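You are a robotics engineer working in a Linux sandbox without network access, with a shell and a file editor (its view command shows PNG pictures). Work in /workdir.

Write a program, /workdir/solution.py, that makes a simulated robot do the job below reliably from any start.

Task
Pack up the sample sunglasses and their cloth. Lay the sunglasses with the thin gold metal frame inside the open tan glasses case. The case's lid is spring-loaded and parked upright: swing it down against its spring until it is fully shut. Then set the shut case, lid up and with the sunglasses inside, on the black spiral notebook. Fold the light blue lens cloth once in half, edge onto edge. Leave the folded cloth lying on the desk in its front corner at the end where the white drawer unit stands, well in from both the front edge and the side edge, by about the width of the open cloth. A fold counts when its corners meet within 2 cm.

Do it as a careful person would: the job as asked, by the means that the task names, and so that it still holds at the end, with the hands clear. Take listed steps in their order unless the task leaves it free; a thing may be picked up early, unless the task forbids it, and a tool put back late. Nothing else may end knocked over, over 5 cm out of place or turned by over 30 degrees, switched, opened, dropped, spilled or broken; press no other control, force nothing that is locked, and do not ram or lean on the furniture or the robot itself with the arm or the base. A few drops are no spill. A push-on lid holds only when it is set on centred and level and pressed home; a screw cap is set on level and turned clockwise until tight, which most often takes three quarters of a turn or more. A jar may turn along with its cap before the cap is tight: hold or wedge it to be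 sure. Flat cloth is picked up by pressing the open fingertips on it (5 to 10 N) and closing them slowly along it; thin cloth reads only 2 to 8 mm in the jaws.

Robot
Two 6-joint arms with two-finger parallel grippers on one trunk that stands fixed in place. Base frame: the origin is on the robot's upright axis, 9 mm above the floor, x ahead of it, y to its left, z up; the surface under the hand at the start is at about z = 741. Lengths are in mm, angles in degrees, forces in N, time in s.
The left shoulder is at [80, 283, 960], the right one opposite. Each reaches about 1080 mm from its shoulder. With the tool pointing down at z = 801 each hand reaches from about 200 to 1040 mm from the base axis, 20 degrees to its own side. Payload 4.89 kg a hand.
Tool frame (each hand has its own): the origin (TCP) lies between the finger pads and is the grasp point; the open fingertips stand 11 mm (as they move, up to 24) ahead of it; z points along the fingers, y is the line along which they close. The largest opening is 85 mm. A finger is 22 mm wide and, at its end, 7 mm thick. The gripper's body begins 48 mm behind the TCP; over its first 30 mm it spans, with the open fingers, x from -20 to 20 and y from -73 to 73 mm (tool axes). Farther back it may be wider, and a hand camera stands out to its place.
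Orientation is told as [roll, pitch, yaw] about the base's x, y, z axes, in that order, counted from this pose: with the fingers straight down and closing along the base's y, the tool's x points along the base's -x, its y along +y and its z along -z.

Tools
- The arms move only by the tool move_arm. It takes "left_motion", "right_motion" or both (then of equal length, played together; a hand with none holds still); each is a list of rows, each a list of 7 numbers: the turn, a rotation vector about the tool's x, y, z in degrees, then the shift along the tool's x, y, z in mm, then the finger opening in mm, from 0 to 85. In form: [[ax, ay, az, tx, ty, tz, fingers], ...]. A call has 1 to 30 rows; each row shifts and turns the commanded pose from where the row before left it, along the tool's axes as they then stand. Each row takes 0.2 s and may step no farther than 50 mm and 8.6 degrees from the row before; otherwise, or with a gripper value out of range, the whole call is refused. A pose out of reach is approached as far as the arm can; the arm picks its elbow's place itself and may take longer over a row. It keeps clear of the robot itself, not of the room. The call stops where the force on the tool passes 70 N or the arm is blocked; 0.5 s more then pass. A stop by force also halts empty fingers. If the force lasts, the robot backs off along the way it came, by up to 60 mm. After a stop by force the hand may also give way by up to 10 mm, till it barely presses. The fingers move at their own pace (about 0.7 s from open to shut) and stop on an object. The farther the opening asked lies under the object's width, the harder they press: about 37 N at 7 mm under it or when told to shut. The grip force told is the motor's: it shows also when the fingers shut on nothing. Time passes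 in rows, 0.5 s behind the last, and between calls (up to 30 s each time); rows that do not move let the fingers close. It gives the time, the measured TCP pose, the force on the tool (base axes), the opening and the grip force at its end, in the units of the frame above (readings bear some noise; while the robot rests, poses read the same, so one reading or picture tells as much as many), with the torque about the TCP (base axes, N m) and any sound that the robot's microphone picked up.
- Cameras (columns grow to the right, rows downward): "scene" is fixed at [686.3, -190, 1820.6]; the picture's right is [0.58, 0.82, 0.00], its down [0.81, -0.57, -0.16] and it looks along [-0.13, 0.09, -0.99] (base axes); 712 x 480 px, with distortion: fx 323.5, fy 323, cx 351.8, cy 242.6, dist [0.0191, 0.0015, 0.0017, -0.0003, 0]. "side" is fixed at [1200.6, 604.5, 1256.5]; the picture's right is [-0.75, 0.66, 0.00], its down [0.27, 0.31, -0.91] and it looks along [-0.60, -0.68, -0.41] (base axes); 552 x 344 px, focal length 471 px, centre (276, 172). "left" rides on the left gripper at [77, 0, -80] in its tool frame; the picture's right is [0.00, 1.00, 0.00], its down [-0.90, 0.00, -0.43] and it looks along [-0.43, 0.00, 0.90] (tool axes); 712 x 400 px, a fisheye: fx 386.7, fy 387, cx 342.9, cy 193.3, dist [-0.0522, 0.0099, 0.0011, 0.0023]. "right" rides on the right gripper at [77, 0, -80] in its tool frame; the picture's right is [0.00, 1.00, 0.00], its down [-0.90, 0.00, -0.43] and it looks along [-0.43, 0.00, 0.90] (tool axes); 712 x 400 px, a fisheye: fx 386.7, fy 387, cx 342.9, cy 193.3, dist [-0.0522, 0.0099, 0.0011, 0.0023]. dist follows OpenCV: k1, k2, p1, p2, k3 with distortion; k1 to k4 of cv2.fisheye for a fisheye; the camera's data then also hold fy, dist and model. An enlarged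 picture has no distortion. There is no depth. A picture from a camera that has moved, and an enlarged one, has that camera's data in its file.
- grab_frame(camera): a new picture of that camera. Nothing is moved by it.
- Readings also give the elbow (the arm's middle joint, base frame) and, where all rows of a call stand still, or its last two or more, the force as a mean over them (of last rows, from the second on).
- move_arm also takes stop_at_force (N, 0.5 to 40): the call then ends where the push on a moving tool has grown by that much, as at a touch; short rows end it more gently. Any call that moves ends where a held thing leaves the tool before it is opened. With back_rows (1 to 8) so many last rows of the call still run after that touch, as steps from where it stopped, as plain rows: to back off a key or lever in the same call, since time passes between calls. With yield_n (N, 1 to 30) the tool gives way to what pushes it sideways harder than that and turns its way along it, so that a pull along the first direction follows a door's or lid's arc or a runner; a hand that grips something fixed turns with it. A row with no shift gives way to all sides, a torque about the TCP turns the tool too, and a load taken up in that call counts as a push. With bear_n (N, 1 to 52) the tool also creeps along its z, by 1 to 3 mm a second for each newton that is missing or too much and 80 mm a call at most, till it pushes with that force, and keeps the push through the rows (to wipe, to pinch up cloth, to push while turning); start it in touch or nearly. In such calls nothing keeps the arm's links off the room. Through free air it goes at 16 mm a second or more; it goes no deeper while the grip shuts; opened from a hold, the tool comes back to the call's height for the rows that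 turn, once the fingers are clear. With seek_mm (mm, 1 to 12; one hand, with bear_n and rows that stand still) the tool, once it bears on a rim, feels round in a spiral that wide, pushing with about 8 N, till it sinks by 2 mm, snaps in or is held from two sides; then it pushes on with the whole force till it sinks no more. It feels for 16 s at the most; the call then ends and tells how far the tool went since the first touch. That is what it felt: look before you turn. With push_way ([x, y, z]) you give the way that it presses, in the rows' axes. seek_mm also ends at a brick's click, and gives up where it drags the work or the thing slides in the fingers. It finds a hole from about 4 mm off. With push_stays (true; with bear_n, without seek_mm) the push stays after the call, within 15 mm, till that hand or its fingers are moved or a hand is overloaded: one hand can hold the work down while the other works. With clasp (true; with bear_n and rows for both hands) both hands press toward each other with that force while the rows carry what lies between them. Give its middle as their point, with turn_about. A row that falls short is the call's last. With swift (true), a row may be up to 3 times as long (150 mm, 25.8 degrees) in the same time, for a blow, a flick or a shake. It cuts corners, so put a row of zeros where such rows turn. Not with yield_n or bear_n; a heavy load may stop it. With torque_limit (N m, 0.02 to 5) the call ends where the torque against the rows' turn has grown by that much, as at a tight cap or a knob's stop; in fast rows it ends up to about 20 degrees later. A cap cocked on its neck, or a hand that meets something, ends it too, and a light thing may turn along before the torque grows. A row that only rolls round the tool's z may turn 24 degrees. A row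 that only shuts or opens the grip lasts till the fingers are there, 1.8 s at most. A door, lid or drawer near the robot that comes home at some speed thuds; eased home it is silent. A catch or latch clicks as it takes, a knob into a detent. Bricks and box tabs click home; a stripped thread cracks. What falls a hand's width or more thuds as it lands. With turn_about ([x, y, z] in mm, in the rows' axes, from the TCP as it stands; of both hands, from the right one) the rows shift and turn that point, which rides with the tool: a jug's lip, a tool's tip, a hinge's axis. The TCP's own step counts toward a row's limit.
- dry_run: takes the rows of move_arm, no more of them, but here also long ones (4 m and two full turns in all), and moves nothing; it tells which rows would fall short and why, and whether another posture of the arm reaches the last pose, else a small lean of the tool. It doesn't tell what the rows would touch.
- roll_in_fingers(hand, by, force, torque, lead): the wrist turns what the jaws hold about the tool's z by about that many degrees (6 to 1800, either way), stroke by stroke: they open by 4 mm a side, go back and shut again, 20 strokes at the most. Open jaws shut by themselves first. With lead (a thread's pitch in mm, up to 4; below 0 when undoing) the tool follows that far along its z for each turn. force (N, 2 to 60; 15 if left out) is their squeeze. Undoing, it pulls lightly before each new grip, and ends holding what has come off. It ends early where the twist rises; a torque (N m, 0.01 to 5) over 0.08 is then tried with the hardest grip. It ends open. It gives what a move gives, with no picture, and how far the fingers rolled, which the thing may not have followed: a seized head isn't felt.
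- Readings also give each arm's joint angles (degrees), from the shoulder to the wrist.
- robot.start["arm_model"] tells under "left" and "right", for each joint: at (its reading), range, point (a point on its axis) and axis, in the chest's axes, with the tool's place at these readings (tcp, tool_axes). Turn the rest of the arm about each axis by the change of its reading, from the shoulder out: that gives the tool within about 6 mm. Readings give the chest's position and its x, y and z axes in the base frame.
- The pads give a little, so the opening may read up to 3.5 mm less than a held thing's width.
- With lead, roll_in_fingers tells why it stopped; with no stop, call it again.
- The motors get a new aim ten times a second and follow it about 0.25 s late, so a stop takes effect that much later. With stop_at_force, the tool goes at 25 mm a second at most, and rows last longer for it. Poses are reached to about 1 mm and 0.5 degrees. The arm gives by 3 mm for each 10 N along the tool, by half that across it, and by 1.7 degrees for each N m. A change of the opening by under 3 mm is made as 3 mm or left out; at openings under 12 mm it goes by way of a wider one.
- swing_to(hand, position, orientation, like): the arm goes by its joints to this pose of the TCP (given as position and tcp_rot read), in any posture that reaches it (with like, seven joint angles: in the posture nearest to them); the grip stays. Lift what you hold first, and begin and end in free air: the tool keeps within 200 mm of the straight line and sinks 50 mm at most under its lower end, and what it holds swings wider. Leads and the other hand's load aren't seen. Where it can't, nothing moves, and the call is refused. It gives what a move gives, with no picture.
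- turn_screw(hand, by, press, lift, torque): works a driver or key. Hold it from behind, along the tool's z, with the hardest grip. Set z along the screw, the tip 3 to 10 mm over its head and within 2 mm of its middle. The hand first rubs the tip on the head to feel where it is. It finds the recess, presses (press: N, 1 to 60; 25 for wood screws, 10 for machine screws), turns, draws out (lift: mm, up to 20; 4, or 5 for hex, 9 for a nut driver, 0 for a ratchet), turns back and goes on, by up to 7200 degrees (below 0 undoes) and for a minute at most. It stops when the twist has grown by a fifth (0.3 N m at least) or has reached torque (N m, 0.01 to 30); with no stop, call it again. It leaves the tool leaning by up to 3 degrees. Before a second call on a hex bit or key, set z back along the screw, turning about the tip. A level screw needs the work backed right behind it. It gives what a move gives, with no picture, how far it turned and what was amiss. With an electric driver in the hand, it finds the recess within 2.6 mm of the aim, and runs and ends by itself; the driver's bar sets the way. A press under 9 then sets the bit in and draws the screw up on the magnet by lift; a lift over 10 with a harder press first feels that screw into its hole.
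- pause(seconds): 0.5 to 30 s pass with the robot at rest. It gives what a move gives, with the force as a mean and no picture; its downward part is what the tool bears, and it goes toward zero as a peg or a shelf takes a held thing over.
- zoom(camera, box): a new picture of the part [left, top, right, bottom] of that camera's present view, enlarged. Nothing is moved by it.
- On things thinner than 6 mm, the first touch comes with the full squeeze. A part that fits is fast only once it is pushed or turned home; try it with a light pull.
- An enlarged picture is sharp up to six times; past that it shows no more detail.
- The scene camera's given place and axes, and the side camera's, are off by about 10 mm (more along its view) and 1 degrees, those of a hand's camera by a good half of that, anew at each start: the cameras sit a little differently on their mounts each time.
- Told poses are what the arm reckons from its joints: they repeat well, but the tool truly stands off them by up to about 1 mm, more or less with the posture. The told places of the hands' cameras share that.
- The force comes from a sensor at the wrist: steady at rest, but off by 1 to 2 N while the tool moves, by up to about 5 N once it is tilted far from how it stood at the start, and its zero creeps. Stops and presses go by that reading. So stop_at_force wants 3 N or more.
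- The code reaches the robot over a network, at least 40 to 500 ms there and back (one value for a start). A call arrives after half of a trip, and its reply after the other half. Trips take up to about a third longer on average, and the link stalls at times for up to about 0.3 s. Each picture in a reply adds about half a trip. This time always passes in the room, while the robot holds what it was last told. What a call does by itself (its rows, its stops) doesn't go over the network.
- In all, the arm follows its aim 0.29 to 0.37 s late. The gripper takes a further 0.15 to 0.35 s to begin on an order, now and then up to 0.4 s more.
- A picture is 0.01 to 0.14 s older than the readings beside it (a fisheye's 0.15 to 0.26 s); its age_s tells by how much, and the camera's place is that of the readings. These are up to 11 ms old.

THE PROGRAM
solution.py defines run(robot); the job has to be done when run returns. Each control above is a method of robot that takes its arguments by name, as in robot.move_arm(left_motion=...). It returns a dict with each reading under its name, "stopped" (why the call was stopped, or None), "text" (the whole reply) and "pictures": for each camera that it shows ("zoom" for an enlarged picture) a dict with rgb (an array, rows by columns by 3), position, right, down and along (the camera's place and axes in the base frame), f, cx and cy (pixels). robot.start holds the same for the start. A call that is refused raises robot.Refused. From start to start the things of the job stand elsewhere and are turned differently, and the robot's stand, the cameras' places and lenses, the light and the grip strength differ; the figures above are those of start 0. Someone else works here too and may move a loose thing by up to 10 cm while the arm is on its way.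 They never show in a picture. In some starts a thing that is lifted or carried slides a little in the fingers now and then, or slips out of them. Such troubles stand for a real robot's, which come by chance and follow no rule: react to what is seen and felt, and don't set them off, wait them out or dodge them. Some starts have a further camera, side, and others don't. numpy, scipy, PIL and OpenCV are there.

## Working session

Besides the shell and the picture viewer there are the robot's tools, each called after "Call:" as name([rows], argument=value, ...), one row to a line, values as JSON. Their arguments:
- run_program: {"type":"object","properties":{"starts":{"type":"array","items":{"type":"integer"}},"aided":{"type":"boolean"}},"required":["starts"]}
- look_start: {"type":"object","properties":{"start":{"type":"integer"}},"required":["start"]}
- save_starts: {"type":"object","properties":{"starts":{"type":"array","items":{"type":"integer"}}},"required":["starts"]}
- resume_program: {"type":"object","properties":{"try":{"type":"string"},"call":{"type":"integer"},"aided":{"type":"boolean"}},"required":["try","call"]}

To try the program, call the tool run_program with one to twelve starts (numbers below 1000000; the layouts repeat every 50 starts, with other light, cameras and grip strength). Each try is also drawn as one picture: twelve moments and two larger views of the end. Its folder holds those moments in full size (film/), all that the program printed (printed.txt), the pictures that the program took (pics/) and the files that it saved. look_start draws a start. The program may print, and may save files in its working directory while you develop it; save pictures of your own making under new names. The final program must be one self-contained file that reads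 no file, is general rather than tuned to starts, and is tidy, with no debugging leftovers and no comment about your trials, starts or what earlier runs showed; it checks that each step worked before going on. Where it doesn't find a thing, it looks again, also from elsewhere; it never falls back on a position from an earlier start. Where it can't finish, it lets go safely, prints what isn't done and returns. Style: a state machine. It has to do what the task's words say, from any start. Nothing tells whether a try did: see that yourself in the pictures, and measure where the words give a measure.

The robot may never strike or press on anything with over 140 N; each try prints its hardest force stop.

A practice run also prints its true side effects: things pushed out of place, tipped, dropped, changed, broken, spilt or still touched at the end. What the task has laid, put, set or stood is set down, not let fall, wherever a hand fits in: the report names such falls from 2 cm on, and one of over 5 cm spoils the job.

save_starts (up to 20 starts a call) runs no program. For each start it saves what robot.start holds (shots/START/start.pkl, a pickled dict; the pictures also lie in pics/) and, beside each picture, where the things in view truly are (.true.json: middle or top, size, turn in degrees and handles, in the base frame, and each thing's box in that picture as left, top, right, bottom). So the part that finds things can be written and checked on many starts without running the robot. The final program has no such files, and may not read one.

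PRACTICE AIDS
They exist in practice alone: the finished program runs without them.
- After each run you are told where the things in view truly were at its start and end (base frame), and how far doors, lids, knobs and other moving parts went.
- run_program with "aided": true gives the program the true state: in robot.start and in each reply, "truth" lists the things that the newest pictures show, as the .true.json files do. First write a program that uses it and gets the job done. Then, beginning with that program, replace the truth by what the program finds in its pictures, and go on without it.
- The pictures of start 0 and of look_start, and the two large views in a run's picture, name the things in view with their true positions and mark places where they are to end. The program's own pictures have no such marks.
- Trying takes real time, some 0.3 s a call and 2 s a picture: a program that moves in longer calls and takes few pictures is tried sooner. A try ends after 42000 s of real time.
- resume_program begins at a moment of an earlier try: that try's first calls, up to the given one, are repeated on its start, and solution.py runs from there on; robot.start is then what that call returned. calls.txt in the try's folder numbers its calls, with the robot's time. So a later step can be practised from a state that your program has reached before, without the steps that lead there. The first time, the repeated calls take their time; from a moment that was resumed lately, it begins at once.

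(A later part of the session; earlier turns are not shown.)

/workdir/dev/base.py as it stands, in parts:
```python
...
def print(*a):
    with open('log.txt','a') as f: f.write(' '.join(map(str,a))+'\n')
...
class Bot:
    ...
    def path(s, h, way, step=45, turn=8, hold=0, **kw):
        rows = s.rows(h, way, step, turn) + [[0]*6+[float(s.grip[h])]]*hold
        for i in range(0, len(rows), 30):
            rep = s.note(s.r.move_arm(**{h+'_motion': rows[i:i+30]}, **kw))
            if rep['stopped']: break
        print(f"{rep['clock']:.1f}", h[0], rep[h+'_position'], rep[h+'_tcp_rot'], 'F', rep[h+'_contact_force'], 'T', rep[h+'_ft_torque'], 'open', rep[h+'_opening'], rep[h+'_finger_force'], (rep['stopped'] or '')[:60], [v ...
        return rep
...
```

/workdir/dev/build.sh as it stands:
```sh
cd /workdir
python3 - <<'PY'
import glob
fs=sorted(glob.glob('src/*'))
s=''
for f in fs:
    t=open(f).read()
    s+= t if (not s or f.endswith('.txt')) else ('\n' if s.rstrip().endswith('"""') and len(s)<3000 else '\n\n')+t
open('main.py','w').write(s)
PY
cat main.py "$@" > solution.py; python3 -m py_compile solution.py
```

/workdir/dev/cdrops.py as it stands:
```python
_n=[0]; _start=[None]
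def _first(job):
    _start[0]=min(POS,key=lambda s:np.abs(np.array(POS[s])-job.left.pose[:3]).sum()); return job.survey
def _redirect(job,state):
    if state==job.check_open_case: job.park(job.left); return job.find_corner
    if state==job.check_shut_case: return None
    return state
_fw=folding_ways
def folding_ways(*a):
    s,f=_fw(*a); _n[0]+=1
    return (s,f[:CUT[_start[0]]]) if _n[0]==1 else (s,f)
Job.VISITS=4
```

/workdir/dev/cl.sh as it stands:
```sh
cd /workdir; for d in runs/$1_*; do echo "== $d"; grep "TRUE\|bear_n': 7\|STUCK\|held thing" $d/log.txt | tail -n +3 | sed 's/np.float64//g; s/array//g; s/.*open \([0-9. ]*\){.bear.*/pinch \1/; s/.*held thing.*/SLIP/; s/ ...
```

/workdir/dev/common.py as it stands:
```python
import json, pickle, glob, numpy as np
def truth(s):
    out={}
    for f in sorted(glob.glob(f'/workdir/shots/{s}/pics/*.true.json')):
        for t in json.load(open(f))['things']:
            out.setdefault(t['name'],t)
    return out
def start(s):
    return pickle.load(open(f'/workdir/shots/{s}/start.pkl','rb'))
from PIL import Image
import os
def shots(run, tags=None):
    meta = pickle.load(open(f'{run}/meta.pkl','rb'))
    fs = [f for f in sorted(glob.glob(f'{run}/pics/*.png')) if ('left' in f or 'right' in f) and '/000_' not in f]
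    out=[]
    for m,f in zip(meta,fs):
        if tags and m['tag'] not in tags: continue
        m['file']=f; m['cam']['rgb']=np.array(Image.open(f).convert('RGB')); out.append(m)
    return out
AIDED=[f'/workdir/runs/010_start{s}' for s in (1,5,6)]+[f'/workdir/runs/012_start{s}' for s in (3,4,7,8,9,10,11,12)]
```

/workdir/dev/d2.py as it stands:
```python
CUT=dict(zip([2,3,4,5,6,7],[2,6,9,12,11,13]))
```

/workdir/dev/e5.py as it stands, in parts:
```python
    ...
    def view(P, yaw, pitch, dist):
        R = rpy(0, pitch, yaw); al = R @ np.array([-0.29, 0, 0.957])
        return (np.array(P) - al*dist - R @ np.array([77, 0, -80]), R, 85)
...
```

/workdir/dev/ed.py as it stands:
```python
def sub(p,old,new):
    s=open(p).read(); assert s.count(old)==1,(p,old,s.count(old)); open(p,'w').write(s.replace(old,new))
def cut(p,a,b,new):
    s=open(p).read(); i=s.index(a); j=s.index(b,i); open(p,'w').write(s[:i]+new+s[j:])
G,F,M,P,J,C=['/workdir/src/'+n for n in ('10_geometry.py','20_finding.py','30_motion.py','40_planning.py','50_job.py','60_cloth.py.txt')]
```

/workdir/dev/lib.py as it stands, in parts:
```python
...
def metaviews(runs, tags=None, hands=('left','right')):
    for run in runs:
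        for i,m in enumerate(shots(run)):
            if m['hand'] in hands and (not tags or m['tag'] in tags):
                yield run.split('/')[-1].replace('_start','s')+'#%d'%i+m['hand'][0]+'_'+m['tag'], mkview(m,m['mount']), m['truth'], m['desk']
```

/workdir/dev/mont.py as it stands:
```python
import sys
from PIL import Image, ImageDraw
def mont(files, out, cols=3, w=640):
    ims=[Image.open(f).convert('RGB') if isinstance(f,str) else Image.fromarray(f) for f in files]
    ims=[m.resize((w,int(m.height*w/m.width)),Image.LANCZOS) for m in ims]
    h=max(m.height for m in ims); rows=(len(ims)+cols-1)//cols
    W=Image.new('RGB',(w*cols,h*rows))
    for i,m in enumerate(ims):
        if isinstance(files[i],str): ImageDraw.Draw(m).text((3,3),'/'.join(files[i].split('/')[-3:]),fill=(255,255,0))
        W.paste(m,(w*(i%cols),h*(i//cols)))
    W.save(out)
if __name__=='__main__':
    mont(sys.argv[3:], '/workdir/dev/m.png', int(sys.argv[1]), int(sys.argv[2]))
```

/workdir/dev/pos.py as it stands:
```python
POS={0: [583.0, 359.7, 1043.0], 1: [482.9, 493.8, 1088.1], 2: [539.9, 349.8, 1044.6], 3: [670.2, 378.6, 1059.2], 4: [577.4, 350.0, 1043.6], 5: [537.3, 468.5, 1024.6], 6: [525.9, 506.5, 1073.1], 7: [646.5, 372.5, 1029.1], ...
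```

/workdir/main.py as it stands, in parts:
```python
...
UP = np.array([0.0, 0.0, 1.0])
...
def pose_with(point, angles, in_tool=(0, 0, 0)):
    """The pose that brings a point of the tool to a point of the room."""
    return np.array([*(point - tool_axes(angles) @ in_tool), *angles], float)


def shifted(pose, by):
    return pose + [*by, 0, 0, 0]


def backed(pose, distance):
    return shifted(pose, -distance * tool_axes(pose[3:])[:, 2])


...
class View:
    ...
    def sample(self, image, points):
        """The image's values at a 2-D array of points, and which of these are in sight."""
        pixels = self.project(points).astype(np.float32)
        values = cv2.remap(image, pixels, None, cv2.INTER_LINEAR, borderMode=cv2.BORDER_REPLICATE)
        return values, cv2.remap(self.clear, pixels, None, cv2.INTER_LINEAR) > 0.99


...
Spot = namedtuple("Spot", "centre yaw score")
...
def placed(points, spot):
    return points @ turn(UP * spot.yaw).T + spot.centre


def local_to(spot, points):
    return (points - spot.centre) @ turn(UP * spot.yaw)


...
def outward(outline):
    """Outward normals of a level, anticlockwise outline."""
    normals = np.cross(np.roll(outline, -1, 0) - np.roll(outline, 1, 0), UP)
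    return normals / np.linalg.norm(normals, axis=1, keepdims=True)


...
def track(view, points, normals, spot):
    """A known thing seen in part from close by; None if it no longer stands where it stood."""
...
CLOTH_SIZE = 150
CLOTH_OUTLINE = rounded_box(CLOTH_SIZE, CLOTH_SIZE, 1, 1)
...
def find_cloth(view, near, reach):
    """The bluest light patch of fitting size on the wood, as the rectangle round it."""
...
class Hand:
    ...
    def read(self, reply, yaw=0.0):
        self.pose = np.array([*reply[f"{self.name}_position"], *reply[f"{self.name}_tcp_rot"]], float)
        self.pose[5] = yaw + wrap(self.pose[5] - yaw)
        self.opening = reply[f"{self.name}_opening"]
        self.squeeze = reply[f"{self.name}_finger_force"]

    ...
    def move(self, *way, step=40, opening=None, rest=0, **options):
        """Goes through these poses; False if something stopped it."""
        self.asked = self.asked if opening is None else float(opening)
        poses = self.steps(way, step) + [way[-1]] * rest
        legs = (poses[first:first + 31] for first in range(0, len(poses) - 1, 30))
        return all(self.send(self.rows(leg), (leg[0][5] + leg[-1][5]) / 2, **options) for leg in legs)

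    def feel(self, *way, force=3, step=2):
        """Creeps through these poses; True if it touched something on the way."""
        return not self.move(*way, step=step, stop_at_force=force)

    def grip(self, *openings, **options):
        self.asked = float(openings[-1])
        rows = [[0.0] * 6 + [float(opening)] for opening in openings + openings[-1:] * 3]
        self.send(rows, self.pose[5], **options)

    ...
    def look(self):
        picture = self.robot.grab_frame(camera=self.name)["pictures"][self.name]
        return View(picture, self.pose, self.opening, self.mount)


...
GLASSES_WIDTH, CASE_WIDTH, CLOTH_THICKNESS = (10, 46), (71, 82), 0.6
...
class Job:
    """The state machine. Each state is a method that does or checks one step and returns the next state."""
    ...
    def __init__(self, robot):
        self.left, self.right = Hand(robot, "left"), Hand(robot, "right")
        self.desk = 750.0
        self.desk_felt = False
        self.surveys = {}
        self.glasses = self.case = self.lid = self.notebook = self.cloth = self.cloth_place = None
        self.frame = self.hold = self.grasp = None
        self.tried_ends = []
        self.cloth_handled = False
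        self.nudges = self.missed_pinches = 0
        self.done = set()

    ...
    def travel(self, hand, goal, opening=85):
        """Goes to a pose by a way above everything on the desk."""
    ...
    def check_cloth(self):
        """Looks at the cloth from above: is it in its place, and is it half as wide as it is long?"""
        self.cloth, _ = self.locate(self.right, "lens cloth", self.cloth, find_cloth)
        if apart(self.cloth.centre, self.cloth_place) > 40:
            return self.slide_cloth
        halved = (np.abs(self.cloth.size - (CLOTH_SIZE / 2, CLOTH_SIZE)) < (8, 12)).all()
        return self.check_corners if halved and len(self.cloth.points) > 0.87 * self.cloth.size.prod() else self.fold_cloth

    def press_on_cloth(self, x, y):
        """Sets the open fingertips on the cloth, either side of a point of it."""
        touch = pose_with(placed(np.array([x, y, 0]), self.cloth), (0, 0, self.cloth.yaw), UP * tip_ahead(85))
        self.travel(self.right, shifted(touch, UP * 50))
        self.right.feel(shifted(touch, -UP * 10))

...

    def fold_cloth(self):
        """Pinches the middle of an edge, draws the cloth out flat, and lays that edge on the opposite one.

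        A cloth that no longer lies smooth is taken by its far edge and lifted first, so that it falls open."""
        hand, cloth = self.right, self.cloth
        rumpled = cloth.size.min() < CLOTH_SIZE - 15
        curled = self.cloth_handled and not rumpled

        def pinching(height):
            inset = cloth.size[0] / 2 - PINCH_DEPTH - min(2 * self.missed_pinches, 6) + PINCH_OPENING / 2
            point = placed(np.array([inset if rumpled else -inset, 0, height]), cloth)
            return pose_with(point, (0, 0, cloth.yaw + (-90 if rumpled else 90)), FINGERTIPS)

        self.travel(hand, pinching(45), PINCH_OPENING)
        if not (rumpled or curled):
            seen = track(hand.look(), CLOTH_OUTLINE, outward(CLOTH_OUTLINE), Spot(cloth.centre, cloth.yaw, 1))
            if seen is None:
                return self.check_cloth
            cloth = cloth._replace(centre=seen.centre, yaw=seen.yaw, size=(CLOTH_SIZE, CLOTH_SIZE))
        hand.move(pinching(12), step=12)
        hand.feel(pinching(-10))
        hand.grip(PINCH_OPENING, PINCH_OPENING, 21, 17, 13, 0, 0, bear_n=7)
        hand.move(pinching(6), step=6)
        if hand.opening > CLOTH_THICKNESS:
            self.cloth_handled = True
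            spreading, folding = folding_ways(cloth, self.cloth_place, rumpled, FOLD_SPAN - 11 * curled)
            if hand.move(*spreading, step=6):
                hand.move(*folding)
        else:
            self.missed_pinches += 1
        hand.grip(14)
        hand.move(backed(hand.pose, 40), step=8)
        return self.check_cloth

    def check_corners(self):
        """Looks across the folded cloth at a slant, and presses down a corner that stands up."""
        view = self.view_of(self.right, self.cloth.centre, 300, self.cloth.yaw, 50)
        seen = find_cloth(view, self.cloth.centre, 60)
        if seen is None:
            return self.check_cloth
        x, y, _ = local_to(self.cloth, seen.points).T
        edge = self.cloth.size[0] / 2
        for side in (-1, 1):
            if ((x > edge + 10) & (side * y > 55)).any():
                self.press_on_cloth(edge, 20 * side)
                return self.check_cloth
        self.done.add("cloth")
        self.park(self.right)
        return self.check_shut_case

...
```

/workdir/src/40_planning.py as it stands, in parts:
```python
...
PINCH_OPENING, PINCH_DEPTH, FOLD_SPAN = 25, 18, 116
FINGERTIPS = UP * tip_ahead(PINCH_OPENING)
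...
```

```bash
cd /workdir && bash dev/cl.sh 032
```

```text
== runs/032_start2
pinch 1.6 36.0 
 (4.4), ([150.9, 149.6]), (0.93)) TRUE gaps [-145.  -15.   18.] [-146.   -8.   18.] top 18
 (4.6), ([148.6, 149.4]), (0.94)) TRUE gaps [-145.  -15.   18.] [-146.   -8.   18.] top 18
 (4.6), ([146.7, 149.5]), (0.95)) TRUE gaps [-145.  -15.   18.] [-146.   -8.   18.] top 18
 (4.6), ([148.8, 149.1]), (0.94)) TRUE gaps [-145.  -15.   18.] [-146.   -8.   18.] top 18
pinch 1.6 35.5 
 (5.9), ([ 74. , 149.5]), (0.97)) TRUE gaps [ 0. -4.  0.] [-1.  4.  0.] top 9
 (6.0), ([ 75.8, 149.6]), (0.93)) TRUE gaps [ 0. -4.  0.] [-1.  4.  0.] top 9
== runs/032_start3
pinch 1.7 5.8 
 (-2.9), ([150.8, 149.8]), (0.93)) TRUE gaps [-146.    6.   16.] [-145.   13.   17.] top 17
 (-3.4), ([149. , 150.3]), (0.95)) TRUE gaps [-146.    6.   16.] [-145.   13.   17.] top 17
 (-3.5), ([147. , 149.9]), (0.95)) TRUE gaps [-146.    6.   16.] [-146.   13.   17.] top 17
 (-3.4), ([149. , 149.7]), (0.95)) TRUE gaps [-146.    6.   16.] [-146.   13.   17.] top 17
pinch 1.7 39.4 
 (-2.7), ([ 73.9, 149.5]), (0.97)) TRUE gaps [-1. -5.  0.] [-1.  7.  6.] top 14
 (-2.0), ([ 83.4, 150.4]), (0.86)) TRUE gaps [-1. -5.  0.] [-1.  7.  6.] top 14
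== runs/032_start4
pinch 1.6 29.0 
 (-3.2), ([149.8, 151. ]), (0.92)) TRUE gaps [-141.    6.   24.] [-142.   15.   23.] top 24
 (-4.2), ([147.5, 151.1]), (0.94)) TRUE gaps [-141.    6.   24.] [-142.   15.   23.] top 24
 (-4.3), ([144.4, 151.3]), (0.94)) TRUE gaps [-141.    5.   25.] [-141.   15.   23.] top 25
 (-4.1), ([146.8, 150.8]), (0.94)) TRUE gaps [-141.    5.   25.] [-141.   15.   23.] top 25
pinch 1.6 28.7 
 (-3.1), ([ 82.8, 150.3]), (0.96)) TRUE gaps [-18.  -6.   0.] [-22.  22.  23.] top 31
 (0.0), ([ 86., 155.]), (0.87)) TRUE gaps [-18.  -6.   0.] [-22.  22.  23.] top 31
== runs/032_start5
pinch 1.5 42.6 
 (5.2), ([ 98. , 153.2]), (0.95)) TRUE gaps [-50.  -6.   0.] [-49.  -1.   0.] top 12
pinch 2.0 5.0 
 (7.3), ([ 60.3, 155.8]), (0.8)) TRUE gaps [ 62. -17. -15.] [ 46.  26. -12.] top 15
pinch 2.0 42.7 
 (18.1), ([ 57. , 149.7]), (0.67)) TRUE gaps [-20.   0.  38.] [-43. -23.  29.] top 47
pinch 0.0 34.7 
== runs/032_start6
pinch 1.7 22.9 
 (5.2), ([102.9, 153.5]), (0.95)) TRUE gaps [-58.  -6.   0.] [-54.   0.   0.] top 14
pinch 1.7 23.0 
 (53.5), ([113., 153.]), (0.66)) TRUE gaps [119.  50.   5.] [40. 61. -6.] top 12
 (53.5), ([112.2, 152.3]), (0.67)) TRUE gaps [119.  50.   5.] [40. 61. -6.] top 12
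pinch 1.7 23.4 
 (58.4), ([ 97.5, 156.3]), (0.61)) TRUE gaps [14. 88. -3.] [15. 69. 54.] top 54
pinch 1.7 22.5 
== runs/032_start7
pinch 1.6 43.1 
 (0.5), ([ 97.8, 152.1]), (0.97)) TRUE gaps [-46.  -4.   0.] [-51.   2.   0.] top 11
pinch 1.6 42.9 
 (0.0), ([ 74., 156.]), (0.76)) TRUE gaps [-9. -1. -7.] [ 49.  33. -12.] top 13
pinch 0.0 34.8 
 (0.0), ([ 76., 155.]), (0.77)) TRUE gaps [-13.   0.   5.] [ 39.  41. -29.] top 34
pinch 0.0 32.0 
```

```bash
cd /workdir && cat > dev/cp.py <<'E'
from PIL import Image, ImageDraw
import glob,sys
ims=[]
for a in sys.argv[1:]:
    r,sl=a.split(':',1); fs=sorted(glob.glob(f'runs/{r}/pics/*_right.png'))
    fs=eval('fs[%s]'%sl)
    for f in fs:
        m=Image.open(f).convert('RGB').crop((190,10,510,270)); ImageDraw.Draw(m).text((3,3),f[5:],fill=(255,255,0)); ims.append(m)
W=Image.new('RGB',(320*4,260*((len(ims)+3)//4)))
for i,m in enumerate(ims): W.paste(m,(320*(i%4),260*(i//4)))
W.save('dev/m.png')
E
python3 dev/cp.py 032_start4:-3: 032_start3:-1: 032_start5:7:9 032_start6:7:9 032_start7:7:9 032_start2:-2:
```

```text
(no output)
```

View /workdir/dev/m.png

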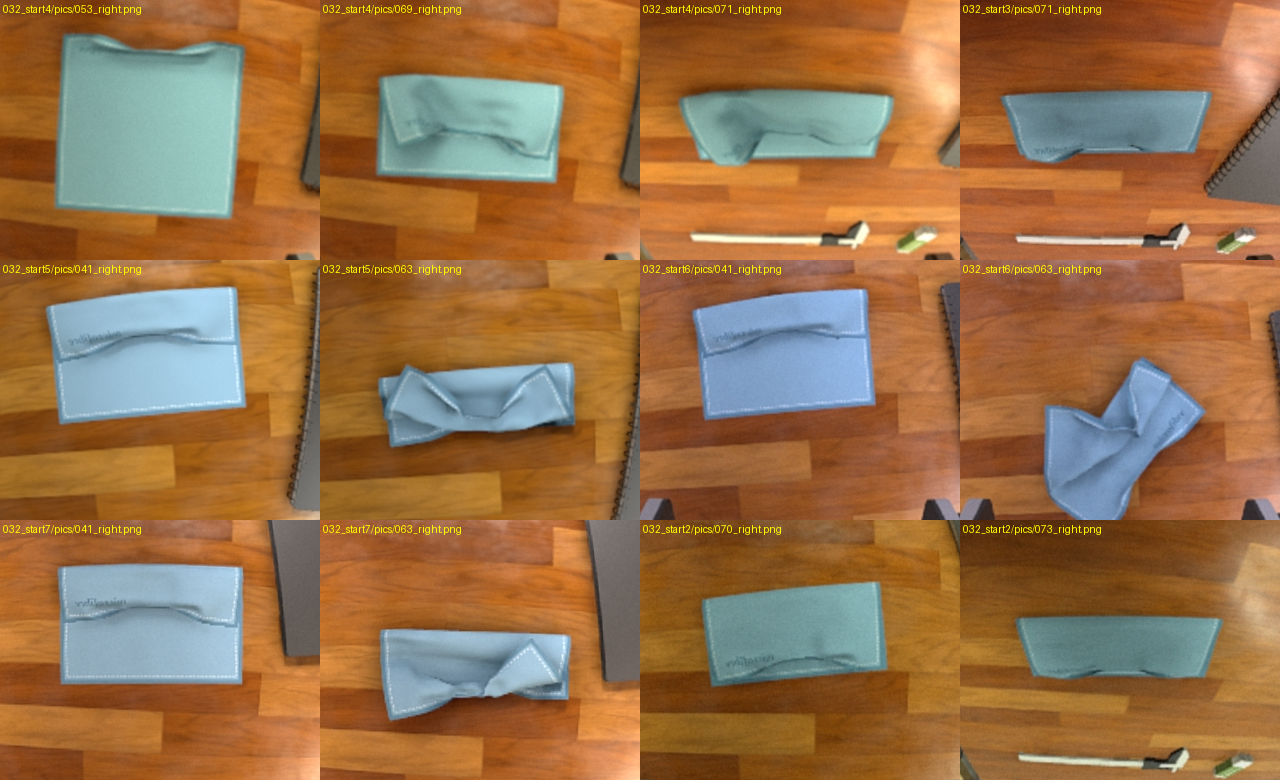

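```bash
cd /workdir && python3 - <<'E'
exec(open('dev/ed.py').read())
s=open(P).read(); i=s.index('def folding_ways')
open(P,'w').write(s[:i]+'''def over_cloth(cloth, x, z, roll=0):
    """The pose with the fingertips over the cloth's middle line, closing along it."""
    return pose_with(placed(np.array([x, 0, z]), cloth), (roll, 0, cloth.yaw + 90), FINGERTIPS)


def folding_arc(cloth, start, span, joined_at=-np.inf):
    """The arc on which a pinched edge is laid over, or its part from some x on."""
    stops = [(start + span * (1 - np.cos(angle)) / 2, 1 + 55 * np.sin(angle) + 3.8 * angle, min(45, 17.2 * angle))
             for angle in np.linspace(0.2, np.pi, 22)]
    return [over_cloth(cloth, *stop) for stop in stops if stop[0] > joined_at]
''')
cut(C,"    def fold_cloth","    def check_corners",'''    def fold_cloth(self):
        """Pinches the middle of the near edge, draws the cloth out flat, and lays that edge on the far one."""
        hand, cloth = self.right, self.cloth
        inset = PINCH_DEPTH + min(2 * self.missed_pinches, 6) - PINCH_OPENING / 2
        self.travel(hand, over_cloth(cloth, inset - cloth.size[0] / 2, 45), PINCH_OPENING)
        if not self.edge_curled:
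            seen = track(hand.look(), CLOTH_OUTLINE, outward(CLOTH_OUTLINE), Spot(cloth.centre, cloth.yaw, 1))
            if seen is None:
                return self.check_cloth
            cloth = cloth._replace(centre=seen.centre, yaw=seen.yaw, size=(CLOTH_SIZE, CLOTH_SIZE))
        x = cloth.size[0] / 2 - CLOTH_SIZE + inset
        hand.move(over_cloth(cloth, x, 12), step=12)
        hand.feel(over_cloth(cloth, x, -10))
        hand.grip(PINCH_OPENING, PINCH_OPENING, 21, 17, 13, 0, 0, bear_n=7)
        hand.move(over_cloth(cloth, x, 6), step=6)
        if hand.opening < CLOTH_THICKNESS:
            self.missed_pinches += 1
            return self.release_cloth
        start = local_to(cloth, self.cloth_place)[0] - 0.67 * CLOTH_SIZE
        if hand.move(over_cloth(cloth, start, 6), step=6):
            hand.move(*folding_arc(cloth, start, FOLD_SPAN - 10 * self.edge_curled))
        self.edge_curled = True
        return self.release_cloth

    def finish_fold(self):
        """Takes the edge of a flap that lies short, just clear of the layer below, and lays it on the far edge."""
        hand, cloth = self.right, self.cloth
        x = CLOTH_SIZE - 1.5 * cloth.size[0] - 20
        self.travel(hand, over_cloth(cloth, x, 25), PINCH_OPENING)
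        hand.feel(over_cloth(cloth, x, -10))
        hand.move(shifted(hand.pose, UP * 1.0))
        hand.grip(21, 17, 13, 0, 0)
        hand.move(over_cloth(cloth, x, 8), step=6)
        if hand.opening > CLOTH_THICKNESS:
            hand.move(*folding_arc(cloth, cloth.size[0] / 2 - 15 - FOLD_SPAN, FOLD_SPAN, x), step=8)
        return self.release_cloth

    def release_cloth(self):
        self.right.grip(14)
        self.right.move(backed(self.right.pose, 40), step=8)
        return self.check_cloth

''')
cut(C,"        halved = ","\n    def press_on_cloth",'''        if self.cloth.size[0] > CLOTH_SIZE - 20:
            return self.fold_cloth
        return self.finish_fold if self.cloth.size[0] > CLOTH_SIZE / 2 + 5.5 else self.check_corners
''')
sub(J,"self.cloth_handled","self.edge_curled")
sub(C,"self.cloth_place) > 40","self.cloth_place) > 55")
s=open('dev/cdrops.py').read(); i=s.index('_fw=')
open('dev/cdrops.py','w').write(s[:i]+'''_fw=folding_arc
def folding_arc(*a):
    f=_fw(*a); _n[0]+=1
    return f[:CUT[_start[0]]] if _n[0]==1 else f
Job.VISITS=4
''')
E
cat > dev/cl.sh <<'E'
cd /workdir; for d in runs/$1_*; do echo "== $d"; grep "TRUE\|STATE f[oi][ln][di]\|STATE slide\|STUCK\|held thing" $d/log.txt | tail -n +4 | sed 's/np.float64//g; s/array//g; s/desk.*//; s/.*held thing.*/SLIP/; s/   cloth ((\[[^]]*\]),//' | cut -c1-110; done
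E
echo "CUT=dict(zip([2,3,4,5,6,7],[10,14,9,12,11,13]))" > dev/d2.py; bash dev/build.sh dev/hooks.py dev/pos.py dev/cdrops.py dev/d2.py; grep -A14 "STATE fold" runs/032_start7/log.txt | head -16 | cut -c1-200
```

```text
STATE fold_cloth desk 741.4 None 
  45.1 r [422.8, -236.6, 809.2] [0.0, -0.3, 91.7] F [-0.2, 0.5, -0.2] open 25.7 0.2  
   pic 9
   fit 84 moved [0.2 0.1] -0.1 score 0.89
  47.0 r [421.4, -237.0, 776.1] [-0.1, 0.2, 91.7] F [-0.4, 0.3, 0.2] open 25.7 0.1  
  49.2 r [421.4, -236.4, 766.5] [-0.1, 0.2, 91.7] F [-0.3, 0.2, 0.2] open 25.7 0.0 {'stop_at_force': 3} stopped in row 7 (right hand): the force on the tool changed by as muc
  53.2 r [421.2, -236.7, 766.6] [-0.3, 0.0, 91.7] F [0.4, 0.4, 1.8] open 1.6 43.1 {'bear_n': 7} 
      MOVED lens cloth [ 491. -234.  742.] [ 480. -235.  744.] None None 
  54.3 r [422.3, -236.2, 767.2] [0.2, 0.2, 91.7] F [-0.2, 0.1, -0.4] open 1.6 42.8  
  56.3 r [386.8, -237.3, 770.7] [0.2, 0.2, 91.7] F [-0.1, 0.0, -0.2] open 1.6 42.7  
      MOVED lens cloth [ 480. -235.  744.] [ 446. -236.  744.] None None 
  59.8 r [475.7, -235.1, 821.2] [32.4, -0.5, 91.9] F [-1.3, -1.6, 0.2] open 1.6 42.7  
      MOVED lens cloth [ 446. -236.  744.] [ 470. -235.  762.] None None 
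  61.9 r [475.6, -235.1, 821.2] [32.4, -0.5, 91.9] F [-1.0, -1.7, -0.1] open 14.3 0.1  
      MOVED lens cloth [ 470. -235.  762.] [ 464. -235.  744.] None None 
--
```

Call:
run_program(starts=[4,6,7], aided=true)

```text
start 4: the program ran to its end; ended at 97 s after 49 calls; force stops 0; side effects: none; picture: runs/033_start4/film.png
truly, at the start (base frame, mm): gold sunglasses middle [406.0, 319.0, 774.0], turned -48.0 degrees; tan case top [580.0, 247.0, 760.0], turned -145.0 degrees; tan case lid middle [615.0, 196.0, 816.0], turned to 100.0 degrees (shut 0.0, open 100.0); tan glasses case middle [580.0, 247.0, 768.0], turned -145.0 degrees; notebook middle [468.0, 22.0, 764.0], turned 168.0 degrees; lens cloth middle [474.0, -221.0, 758.0], its own corners [[403.0, -143.0, 758.0], [396.0, -293.0, 758.0], [546.0, -299.0, 758.0], [552.0, -150.0, 758.0]], 100% lying open; desk right corner top [474.0, -226.0, 757.0], turned -97.0 degrees; gold sunglasses outer arm middle [424.0, 319.0, 760.0], turned to 1.2 degrees (shut 0.0, open 86.0); gold sunglasses inner arm middle [405.0, 336.0, 765.0], turned to -0.0 degrees (shut 0.0, open 86.0); eraser middle [692.0, -75.0, 764.0], turned -27.0 degrees; caliper slide middle [677.0, -180.0, 761.0], slid to 0.0 (shut 0.0, open 150.0); caliper middle [667.0, -247.0, 760.0], turned -97.0 degrees; black felt pen cap middle [764.0, 66.0, 764.0], turned -127.0 degrees
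truly, at the end (base frame, mm): gold sunglasses middle [406.0, 319.0, 774.0], turned -48.0 degrees; tan case top [580.0, 247.0, 760.0], turned -145.0 degrees; tan case lid middle [615.0, 196.0, 816.0], turned to 100.0 degrees (shut 0.0, open 100.0); tan glasses case middle [580.0, 247.0, 768.0], turned -145.0 degrees; notebook middle [468.0, 22.0, 764.0], turned 168.0 degrees; lens cloth middle [460.0, -224.0, 760.0], its own corners [[501.0, -155.0, 758.0], [490.0, -297.0, 758.0], [490.0, -303.0, 758.0], [503.0, -153.0, 758.0]], 53% lying open; desk right corner top [474.0, -226.0, 757.0], turned -97.0 degrees; gold sunglasses inner arm middle [405.0, 336.0, 765.0], turned to -0.0 degrees (shut 0.0, open 86.0); gold sunglasses outer arm middle [424.0, 319.0, 760.0], turned to 1.2 degrees (shut 0.0, open 86.0); caliper middle [667.0, -247.0, 760.0], turned -97.0 degrees; caliper slide middle [677.0, -180.0, 761.0], slid to 0.0 (shut 0.0, open 150.0)
truly, parts that move: tan case lid turns from 0 (shut) to 100 (open) degrees: 100 at the start, 100 to 100 on the way, 100 at the end; gold sunglasses outer arm turns from 0 (shut) to 86 (open) degrees: 1.2 at the start, 1.2 to 1.2 on the way, 1.2 at the end; gold sunglasses inner arm turns from 0 (shut) to 86 (open) degrees: -0 at the start, -0 to -0 on the way, -0 at the end; caliper slide slides from 0 (shut) to 150 (open) mm: 0 at the start, 0 to 0 on the way, 0 at the end

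start 6: the program ran to its end; ended at 141 s after 62 calls; force stops 0; side effects: none; picture: runs/033_start6/film.png
truly, at the start (base frame, mm): gold sunglasses middle [396.0, 487.0, 758.0], turned -66.0 degrees; tan case top [507.0, 287.0, 744.0], turned -105.0 degrees; tan case lid middle [566.0, 272.0, 800.0], turned to 100.0 degrees (shut 0.0, open 100.0); tan glasses case middle [507.0, 287.0, 753.0], turned -105.0 degrees; notebook middle [528.0, 64.0, 748.0], turned 101.0 degrees; lens cloth middle [533.0, -161.0, 742.0], its own corners [[448.0, -97.0, 742.0], [469.0, -246.0, 742.0], [618.0, -224.0, 742.0], [596.0, -76.0, 742.0]], 100% lying open; desk right corner top [533.0, -166.0, 742.0], turned -86.0 degrees; eraser middle [720.0, 23.0, 748.0], turned -16.0 degrees; caliper slide middle [724.0, -83.0, 745.0], slid to 0.0 (shut 0.0, open 150.0); caliper middle [727.0, -151.0, 744.0], turned -86.0 degrees; gold sunglasses inner arm middle [401.0, 503.0, 749.0], turned to -0.0 degrees (shut 0.0, open 86.0); gold sunglasses outer arm middle [414.0, 481.0, 744.0], turned to 1.2 degrees (shut 0.0, open 86.0); black felt pen cap middle [765.0, 175.0, 748.0], turned -116.0 degrees
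truly, at the end (base frame, mm): gold sunglasses middle [396.0, 487.0, 758.0], turned -66.0 degrees; tan case top [507.0, 287.0, 744.0], turned -105.0 degrees; tan case lid middle [566.0, 272.0, 800.0], turned to 100.0 degrees (shut 0.0, open 100.0); tan glasses case middle [507.0, 287.0, 753.0], turned -105.0 degrees; notebook middle [528.0, 64.0, 748.0], turned 101.0 degrees; lens cloth middle [516.0, -165.0, 744.0], its own corners [[552.0, -89.0, 742.0], [573.0, -228.0, 742.0], [558.0, -230.0, 742.0], [521.0, -84.0, 742.0]], 53% lying open; desk right corner top [533.0, -166.0, 742.0], turned -86.0 degrees; caliper middle [727.0, -151.0, 744.0], turned -86.0 degrees; caliper slide middle [724.0, -83.0, 745.0], slid to 0.0 (shut 0.0, open 150.0); gold sunglasses outer arm middle [414.0, 481.0, 744.0], turned to 1.2 degrees (shut 0.0, open 86.0); gold sunglasses inner arm middle [401.0, 503.0, 749.0], turned to -0.0 degrees (shut 0.0, open 86.0); eraser middle [720.0, 23.0, 748.0], turned -16.0 degrees
truly, parts that move: tan case lid turns from 0 (shut) to 100 (open) degrees: 100 at the start, 100 to 100 on the way, 100 at the end; caliper slide slides from 0 (shut) to 150 (open) mm: 0 at the start, 0 to 0 on the way, 0 at the end; gold sunglasses inner arm turns from 0 (shut) to 86 (open) degrees: -0 at the start, -0 to -0 on the way, -0 at the end; gold sunglasses outer arm turns from 0 (shut) to 86 (open) degrees: 1.2 at the start, 1.2 to 1.2 on the way, 1.2 at the end
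Stopped because no progress at 'check_cloth'. Not done: lay the sunglasses in the case; shut the lid; set the case on the notebook; fold the cloth and leave it in the desk's corner.

start 7: the program ran to its end; ended at 116 s after 46 calls; force stops 0; side effects: none; picture: runs/033_start7/film.png
truly, at the start (base frame, mm): gold sunglasses middle [453.0, 368.0, 758.0], turned -151.0 degrees; tan case top [559.0, 194.0, 744.0], turned -137.0 degrees; tan case lid middle [600.0, 149.0, 800.0], turned to 100.0 degrees (shut 0.0, open 100.0); tan glasses case middle [559.0, 194.0, 753.0], turned -137.0 degrees; notebook middle [409.0, -27.0, 748.0], turned 6.0 degrees; lens cloth middle [491.0, -234.0, 742.0], its own corners [[414.0, -161.0, 742.0], [419.0, -311.0, 742.0], [568.0, -307.0, 742.0], [564.0, -157.0, 742.0]], 100% lying open; desk right corner top [491.0, -239.0, 742.0], turned -92.0 degrees; caliper slide middle [690.0, -178.0, 745.0], slid to 0.0 (shut 0.0, open 150.0); caliper middle [685.0, -246.0, 744.0], turned -92.0 degrees; eraser middle [698.0, -72.0, 748.0], turned -22.0 degrees; gold sunglasses inner arm middle [470.0, 365.0, 749.0], turned to -0.0 degrees (shut 0.0, open 86.0); gold sunglasses outer arm middle [449.0, 350.0, 744.0], turned to 1.2 degrees (shut 0.0, open 86.0); black felt pen middle [918.0, 413.0, 747.0], turned -51.0 degrees; black felt pen cap middle [760.0, 74.0, 748.0], turned -122.0 degrees; sunglasses sketch middle [909.0, 516.0, 742.0], its own corners [[737.0, 555.0, 742.0], [829.0, 359.0, 742.0], [1082.0, 477.0, 742.0], [990.0, 673.0, 742.0]], 100% lying open; ruler roller middle [883.0, 173.0, 751.0], turned to 0.1 degrees (shut 0.0, open 360.0)
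truly, at the end (base frame, mm): gold sunglasses middle [453.0, 368.0, 758.0], turned -151.0 degrees; tan case top [559.0, 194.0, 744.0], turned -137.0 degrees; tan case lid middle [600.0, 149.0, 800.0], turned to 100.0 degrees (shut 0.0, open 100.0); tan glasses case middle [559.0, 194.0, 753.0], turned -137.0 degrees; notebook middle [409.0, -27.0, 748.0], turned 6.0 degrees; lens cloth middle [497.0, -235.0, 747.0], its own corners [[520.0, -164.0, 742.0], [523.0, -303.0, 742.0], [541.0, -311.0, 742.0], [542.0, -161.0, 742.0]], 55% lying open; desk right corner top [491.0, -239.0, 742.0], turned -92.0 degrees; gold sunglasses inner arm middle [470.0, 365.0, 749.0], turned to -0.0 degrees (shut 0.0, open 86.0); gold sunglasses outer arm middle [449.0, 350.0, 744.0], turned to 1.2 degrees (shut 0.0, open 86.0); caliper middle [685.0, -246.0, 744.0], turned -92.0 degrees; caliper slide middle [690.0, -178.0, 745.0], slid to 0.0 (shut 0.0, open 150.0)
truly, parts that move: tan case lid turns from 0 (shut) to 100 (open) degrees: 100 at the start, 100 to 100 on the way, 100 at the end; caliper slide slides from 0 (shut) to 150 (open) mm: 0 at the start, 0 to 0 on the way, 0 at the end; gold sunglasses inner arm turns from 0 (shut) to 86 (open) degrees: -0 at the start, -0 to -0 on the way, -0 at the end; gold sunglasses outer arm turns from 0 (shut) to 86 (open) degrees: 1.2 at the start, 1.2 to 1.2 on the way, 1.2 at the end; ruler roller turns from 0 (shut) to 360 (open) degrees: 0.1 at the start, 0.1 to 0.1 on the way, 0.1 at the end
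```

```bash
cd /workdir && bash dev/cl.sh 033; grep -A14 "STATE finish" runs/033_start7/log.txt | head -16 | cut -c1-200; python3 dev/cp.py 033_start4:7:11 033_start6:7:11 033_start7:7:11
```

```text
== runs/033_start4
STATE fold_cloth 
 (-4.2), ([151. , 150.5]), (0.92)) TRUE gaps [-143.    8.   23.] [-143.   17.   20.] top 23
 (-5.0), ([148. , 150.9]), (0.94)) TRUE gaps [-143.    8.   23.] [-143.   17.   20.] top 23
STATE fold_cloth 
 (-4.9), ([ 74. , 150.3]), (0.97)) TRUE gaps [-2. -2.  0.] [0. 6. 0.] top 9
 (-3.7), ([ 73. , 151.2]), (0.95)) TRUE gaps [-2. -2.  0.] [0. 6. 0.] top 9
== runs/033_start6
STATE fold_cloth 
 (6.1), ([109.2, 153.6]), (0.95)) TRUE gaps [-75.  -9.   0.] [-70.  -3.   0.] top 15
STATE finish_fold 
 (10.5), ([ 86.1, 153.8]), (0.83)) TRUE gaps [30. -6.  0.] [15.  1.  0.] top 12
STATE finish_fold 
 (10.3), ([ 87.9, 153.4]), (0.83)) TRUE gaps [32. -6.  0.] [17.  2.  0.] top 10
STATE finish_fold 
== runs/033_start7
STATE fold_cloth 
 (0.0), ([ 97., 152.]), (0.97)) TRUE gaps [-45.  -3.   0.] [-46.   3.   0.] top 10
STATE finish_fold 
 (0.0), ([ 77., 156.]), (0.97)) TRUE gaps [-22.  -3.   0.] [-18.   8.   0.] top 19
 (0.0), ([ 72., 161.]), (0.94)) TRUE gaps [-22.  -3.   0.] [-18.   8.   0.] top 19
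STATE finish_fold desk 741.4 None 
  75.0 r [453.8, -235.8, 789.7] [-0.1, 0.1, 89.7] F [-0.3, 0.1, 0.4] open 25.1 0.1  
  78.5 r [453.8, -235.5, 766.6] [0.0, 0.2, 90.2] F [-0.8, -0.3, 1.1] open 25.1 0.0 {'stop_at_force': 3} stopped in row 14 (right hand): the force on the tool changed by as mu
  79.5 r [453.9, -235.7, 767.7] [0.0, 0.2, 90.2] F [-0.1, -0.2, 0.0] open 25.1 0.1  
  93.0 r [453.9, -235.7, 767.7] [0.0, 0.2, 90.2] F [-0.5, -0.1, -0.3] open 1.6 42.9  
  94.1 r [454.0, -235.8, 771.8] [0.2, -0.3, 89.7] F [-0.8, 0.2, -0.4] open 1.6 43.3  
  99.6 r [520.4, -235.6, 770.5] [44.8, 0.2, 90.1] F [-1.4, -1.7, 0.5] open 1.6 42.4  
      MOVED lens cloth [ 463. -235.  744.] [ 498. -235.  748.] None None 
STATE release_cloth desk 741.4 None 
  101.6 r [520.3, -235.6, 770.4] [44.9, 0.2, 90.1] F [-1.6, -1.8, 0.3] open 13.6 0.1  
  103.7 r [548.4, -235.2, 799.0] [44.8, 0.2, 90.1] F [-1.1, -2.0, 0.1] open 13.6 0.0  
STATE check_cloth desk 741.4 None 
  105.4 r [548.5, -235.4, 891.7] [44.7, 0.2, 90.1] F [-1.4, -1.9, 0.4] open 13.6 0.0  
  109.7 r [520.0, -236.3, 962.5] [0.1, 17.0, 0.3] F [-0.4, -1.1, -0.3] open 85.2 0.0  
   pic 11
```

View /workdir/dev/m.png

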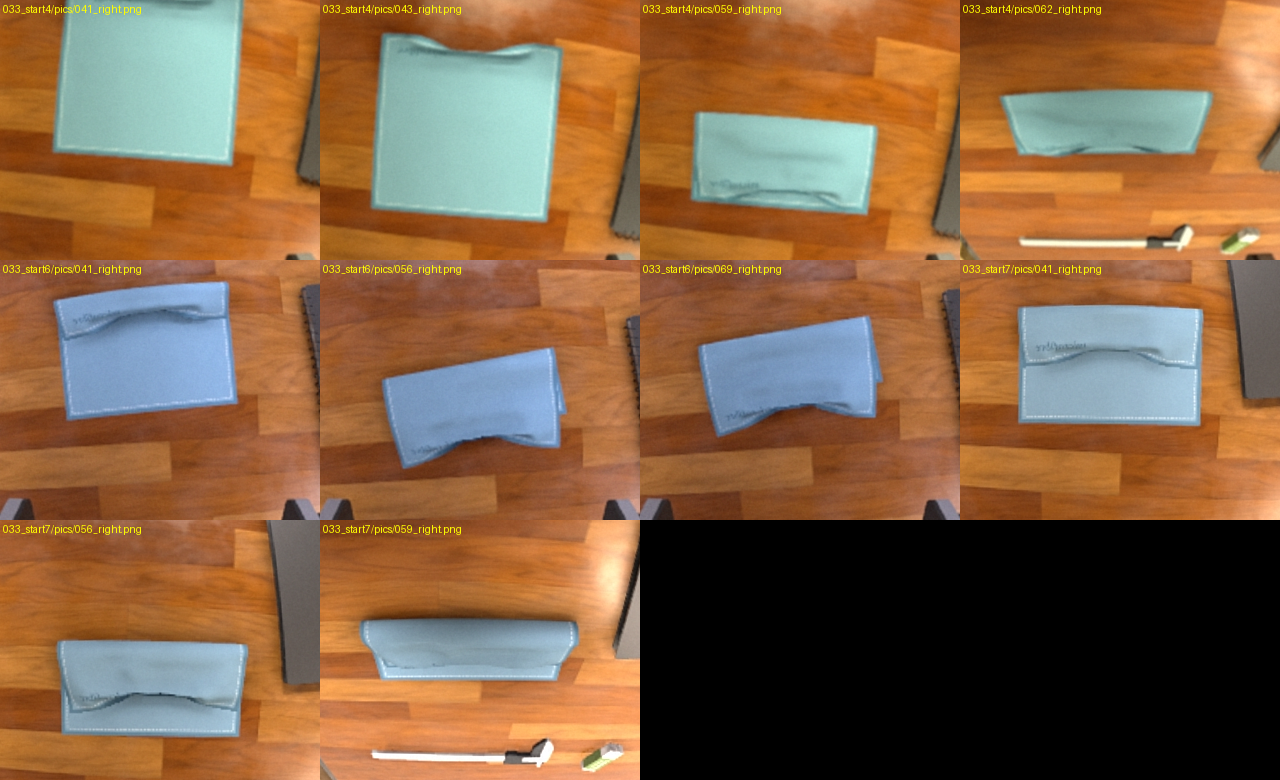

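```bash
cd /workdir && cat dev/lib.py; cat >> src/20_finding.py <<'E'


def fold_gap(view, cloth):
    """How far the corners of a folded cloth's upper layer lie short of the lower ones; below 0 if beyond them."""
    surplus = 2 * cloth.size[0] - CLOTH_SIZE + 3
    if len(cloth.points) < 0.9 * cloth.size.prod():
        return -surplus
    depths, seams = np.arange(7, cloth.size[0] - 25), []
    for side in (-1, 1):
        strip = np.array([[(cloth.size[0] / 2 - depth, side * y, 1) for depth in depths] for y in range(56, 64)])
        shade = np.log(view.sample(view.soft, placed(strip, cloth))[0].mean((0, 2)))
        seams.append(depths[2 + np.argmax(np.abs(shade[3:] - shade[:-3]) > 0.05)])
    return max(surplus, np.mean(seams) if min(seams) > 12 else 0)
E
bash dev/build.sh dev/hooks.py
```

```text
import sys, glob, time
sys.path.insert(0,'/workdir/dev')
from common import *
from mont import mont
exec(compile(open('/workdir/main.py').read(), '/workdir/main.py', 'exec'))
np.set_printoptions(precision=2, suppress=True, linewidth=200)
def mkview(m, mount=np.zeros(6)):
    return View(m['cam'], np.array([*m['pos'],*m['rot']]), m['opening'], mount)
def startviews(S=range(40), hands=('left','right')):
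    for s in S:
        st=start(s); T=truth(s)
        for h in hands:
            v=View(st['pictures'][h], np.array([*st[h+'_position'],*st[h+'_tcp_rot']]), 85, np.zeros(6))
            yield f'{s}{h[0]}', v, T, T['notebook']['foot_top_z'][0]
def runviews(tags=None, runs=AIDED, hands=('left','right')):
    cal=pickle.load(open('/workdir/dev/cal.pkl','rb'))
    for run in runs:
        for m in shots(run,tags):
            if m['hand'] not in hands: continue
            mount,z=cal[run,m['hand']]
            yield run.split('start')[-1]+m['hand'][0]+'_'+m['tag'], mkview(m,mount), m['truth'], z
def metaviews(runs, tags=None, hands=('left','right')):
    for run in runs:
        for i,m in enumerate(shots(run)):
            if m['hand'] in hands and (not tags or m['tag'] in tags):
                yield run.split('/')[-1].replace('_start','s')+'#%d'%i+m['hand'][0]+'_'+m['tag'], mkview(m,m['mount']), m['truth'], m['desk']
```

```bash
cd /workdir && cat dev/common.py | head -40; cat > dev/t16.py <<'E'
exec(open('/workdir/dev/lib.py').read())
import os
runs=[r for r in sorted(glob.glob('/workdir/runs/0[1-9]*')) if os.path.exists(r+'/log.txt') and 'check_cloth' in open(r+'/log.txt').read()]
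good=[]
for n,v,T,z in metaviews(runs,['check_cloth']):
    t=T['lens cloth']; c=find_cloth(v,np.array([*t['centre'][:2],z]),150)
    if c is None: print(n,None); continue
    if c.size[0]>130: continue
    k=np.array(t['own_corners']); g=[local_to(c,k[3])-local_to(c,k[0]), local_to(c,k[2])-local_to(c,k[1])]
    e=fold_gap(v,c); w=max(np.linalg.norm(g,axis=1))
    if w<10 and abs(e)<10: good.append((round(w),round(e))); continue
    print(n[:12],'est %.0f'%e,'true %.0f %.0f  worst %.0f'%(g[0][0],g[1][0],w),c.size,'%.2f'%(len(c.points)/c.size.prod()))
print(good)
E
python3 dev/t16.py
```

```text
import json, pickle, glob, numpy as np
def truth(s):
    out={}
    for f in sorted(glob.glob(f'/workdir/shots/{s}/pics/*.true.json')):
        for t in json.load(open(f))['things']:
            out.setdefault(t['name'],t)
    return out
def start(s):
    return pickle.load(open(f'/workdir/shots/{s}/start.pkl','rb'))
from PIL import Image
import os
def shots(run, tags=None):
    meta = pickle.load(open(f'{run}/meta.pkl','rb'))
    fs = [f for f in sorted(glob.glob(f'{run}/pics/*.png')) if ('left' in f or 'right' in f) and '/000_' not in f]
    out=[]
    for m,f in zip(meta,fs):
        if tags and m['tag'] not in tags: continue
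        m['file']=f; m['cam']['rgb']=np.array(Image.open(f).convert('RGB')); out.append(m)
    return out
AIDED=[f'/workdir/runs/010_start{s}' for s in (1,5,6)]+[f'/workdir/runs/012_start{s}' for s in (3,4,7,8,9,10,11,12)]
015s25#25r_c est 30 true 149 149  worst 149 [ 88.51 148.29] 0.96
020s15#27r_c est 2 true -4 -9  worst 11 [ 74.63 151.27] 0.92
020s18#27r_c est 1 true 0 5  worst 20 [ 74.   150.61] 0.97
020s24#25r_check_cloth None
020s24#26r_check_cloth None
020s24#27r_check_cloth None
020s24#28r_check_cloth None
020s24#29r_check_cloth None
020s28#27r_c est -13 true -15 -12  worst 16 [ 80.07 150.34] 0.88
020s28#28r_c est -10 true -4 -8  worst 27 [ 78.43 150.44] 0.86
020s28#29r_c est -10 true -4 -7  worst 26 [ 78.38 150.47] 0.86
020s28#30r_c est -10 true -4 -7  worst 25 [ 78.3  150.63] 0.85
020s28#31r_c est 11 true 22 -8  worst 40 [ 68.12 154.91] 0.88
020s28#32r_c est 27 true 18 6  worst 38 [ 60.04 152.6 ] 0.86
020s28#33r_c est -38 true 81 23  worst 88 [ 92.34 148.99] 0.72
020s28#34r_c est 11 true 41 15  worst 42 [ 68.16 155.41] 0.67
024s32#25r_c est 75 true 150 150  worst 150 [110.95 149.07] 0.95
031s2#14r_ch est -1 true 53 45  worst 54 [ 74.02 153.4 ] 0.84
031s2#15r_ch est 1 true 51 50  worst 53 [ 73.06 151.16] 0.81
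031s2#16r_ch est -7 true 54 54  worst 56 [ 77.15 149.65] 0.80
031s3#14r_ch est 1 true 65 68  worst 68 [ 72.93 153.92] 0.87
031s4#14r_ch est -43 true 97 79  worst 99 [ 95. 154.] 0.77
031s4#15r_ch est -45 true 98 78  worst 99 [ 96. 155.] 0.77
031s4#16r_ch est -48 true 100 79  worst 103 [ 97.35 156.74] 0.75
031s5#10r_ch est 67 true 68 65  worst 68 [106.8  154.03] 0.95
031s5#11r_ch est 25 true 63 64  worst 64 [ 61.24 156.33] 0.81
031s5#12r_ch est -3 true 64 57  worst 77 [ 75. 163.] 0.79
031s5#13r_ch est -26 true 73 62  worst 83 [ 86.36 151.85] 0.84
031s5#14r_ch est -10 true 69 50  worst 81 [ 78.29 150.24] 0.83
032s4#14r_ch est 19 true 18 23  worst 39 [ 83.04 150.1 ] 0.95
032s5#10r_ch est 49 true 50 49  worst 50 [ 97.87 153.1 ] 0.96
032s5#11r_ch est 25 true -59 -49  worst 66 [ 60.86 155.91] 0.79
032s5#12r_ch est 33 true 19 48  worst 57 [ 56.99 150.3 ] 0.67
032s6#10r_ch est 59 true 58 54  worst 58 [102.94 153.37] 0.95
032s6#11r_ch est -78 true -111 -73  worst 129 [112.65 153.04] 0.66
032s6#12r_ch est -78 true -111 -73  worst 129 [112.46 152.49] 0.67
032s6#13r_ch est -49 true -82 -67  worst 89 [ 97.77 156.31] 0.61
032s7#10r_ch est 48 true 46 51  worst 51 [ 97. 151.] 0.98
032s7#11r_ch est -1 true 9 -49  worst 60 [ 74. 156.] 0.76
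032s7#12r_ch est -5 true 13 -39  worst 64 [ 76. 156.] 0.76
033s6#10r_ch est 72 true 76 70  worst 76 [109.26 153.48] 0.95
033s6#11r_ch est -25 true -28 -15  worst 31 [ 86.14 153.84] 0.83
033s6#12r_ch est -29 true -30 -17  worst 33 [ 87.94 153.5 ] 0.83
033s7#10r_ch est 47 true 45 46  worst 46 [ 97. 152.] 0.97
033s7#11r_ch est 19 true 22 18  worst 22 [ 78. 157.] 0.95
[(5, 1), (5, 1), (4, 0), (7, 2), (3, 2), (4, 1), (5, 1), (5, 1), (8, 1), (6, 2), (4, 1), (3, 2), (4, 1), (5, 2), (4, 2), (3, 1), (4, 2), (4, 2), (4, 1), (4, 2), (4, 1), (10, 6), (4, 1), (4, 1), (9, 1), (6, 1)]
```

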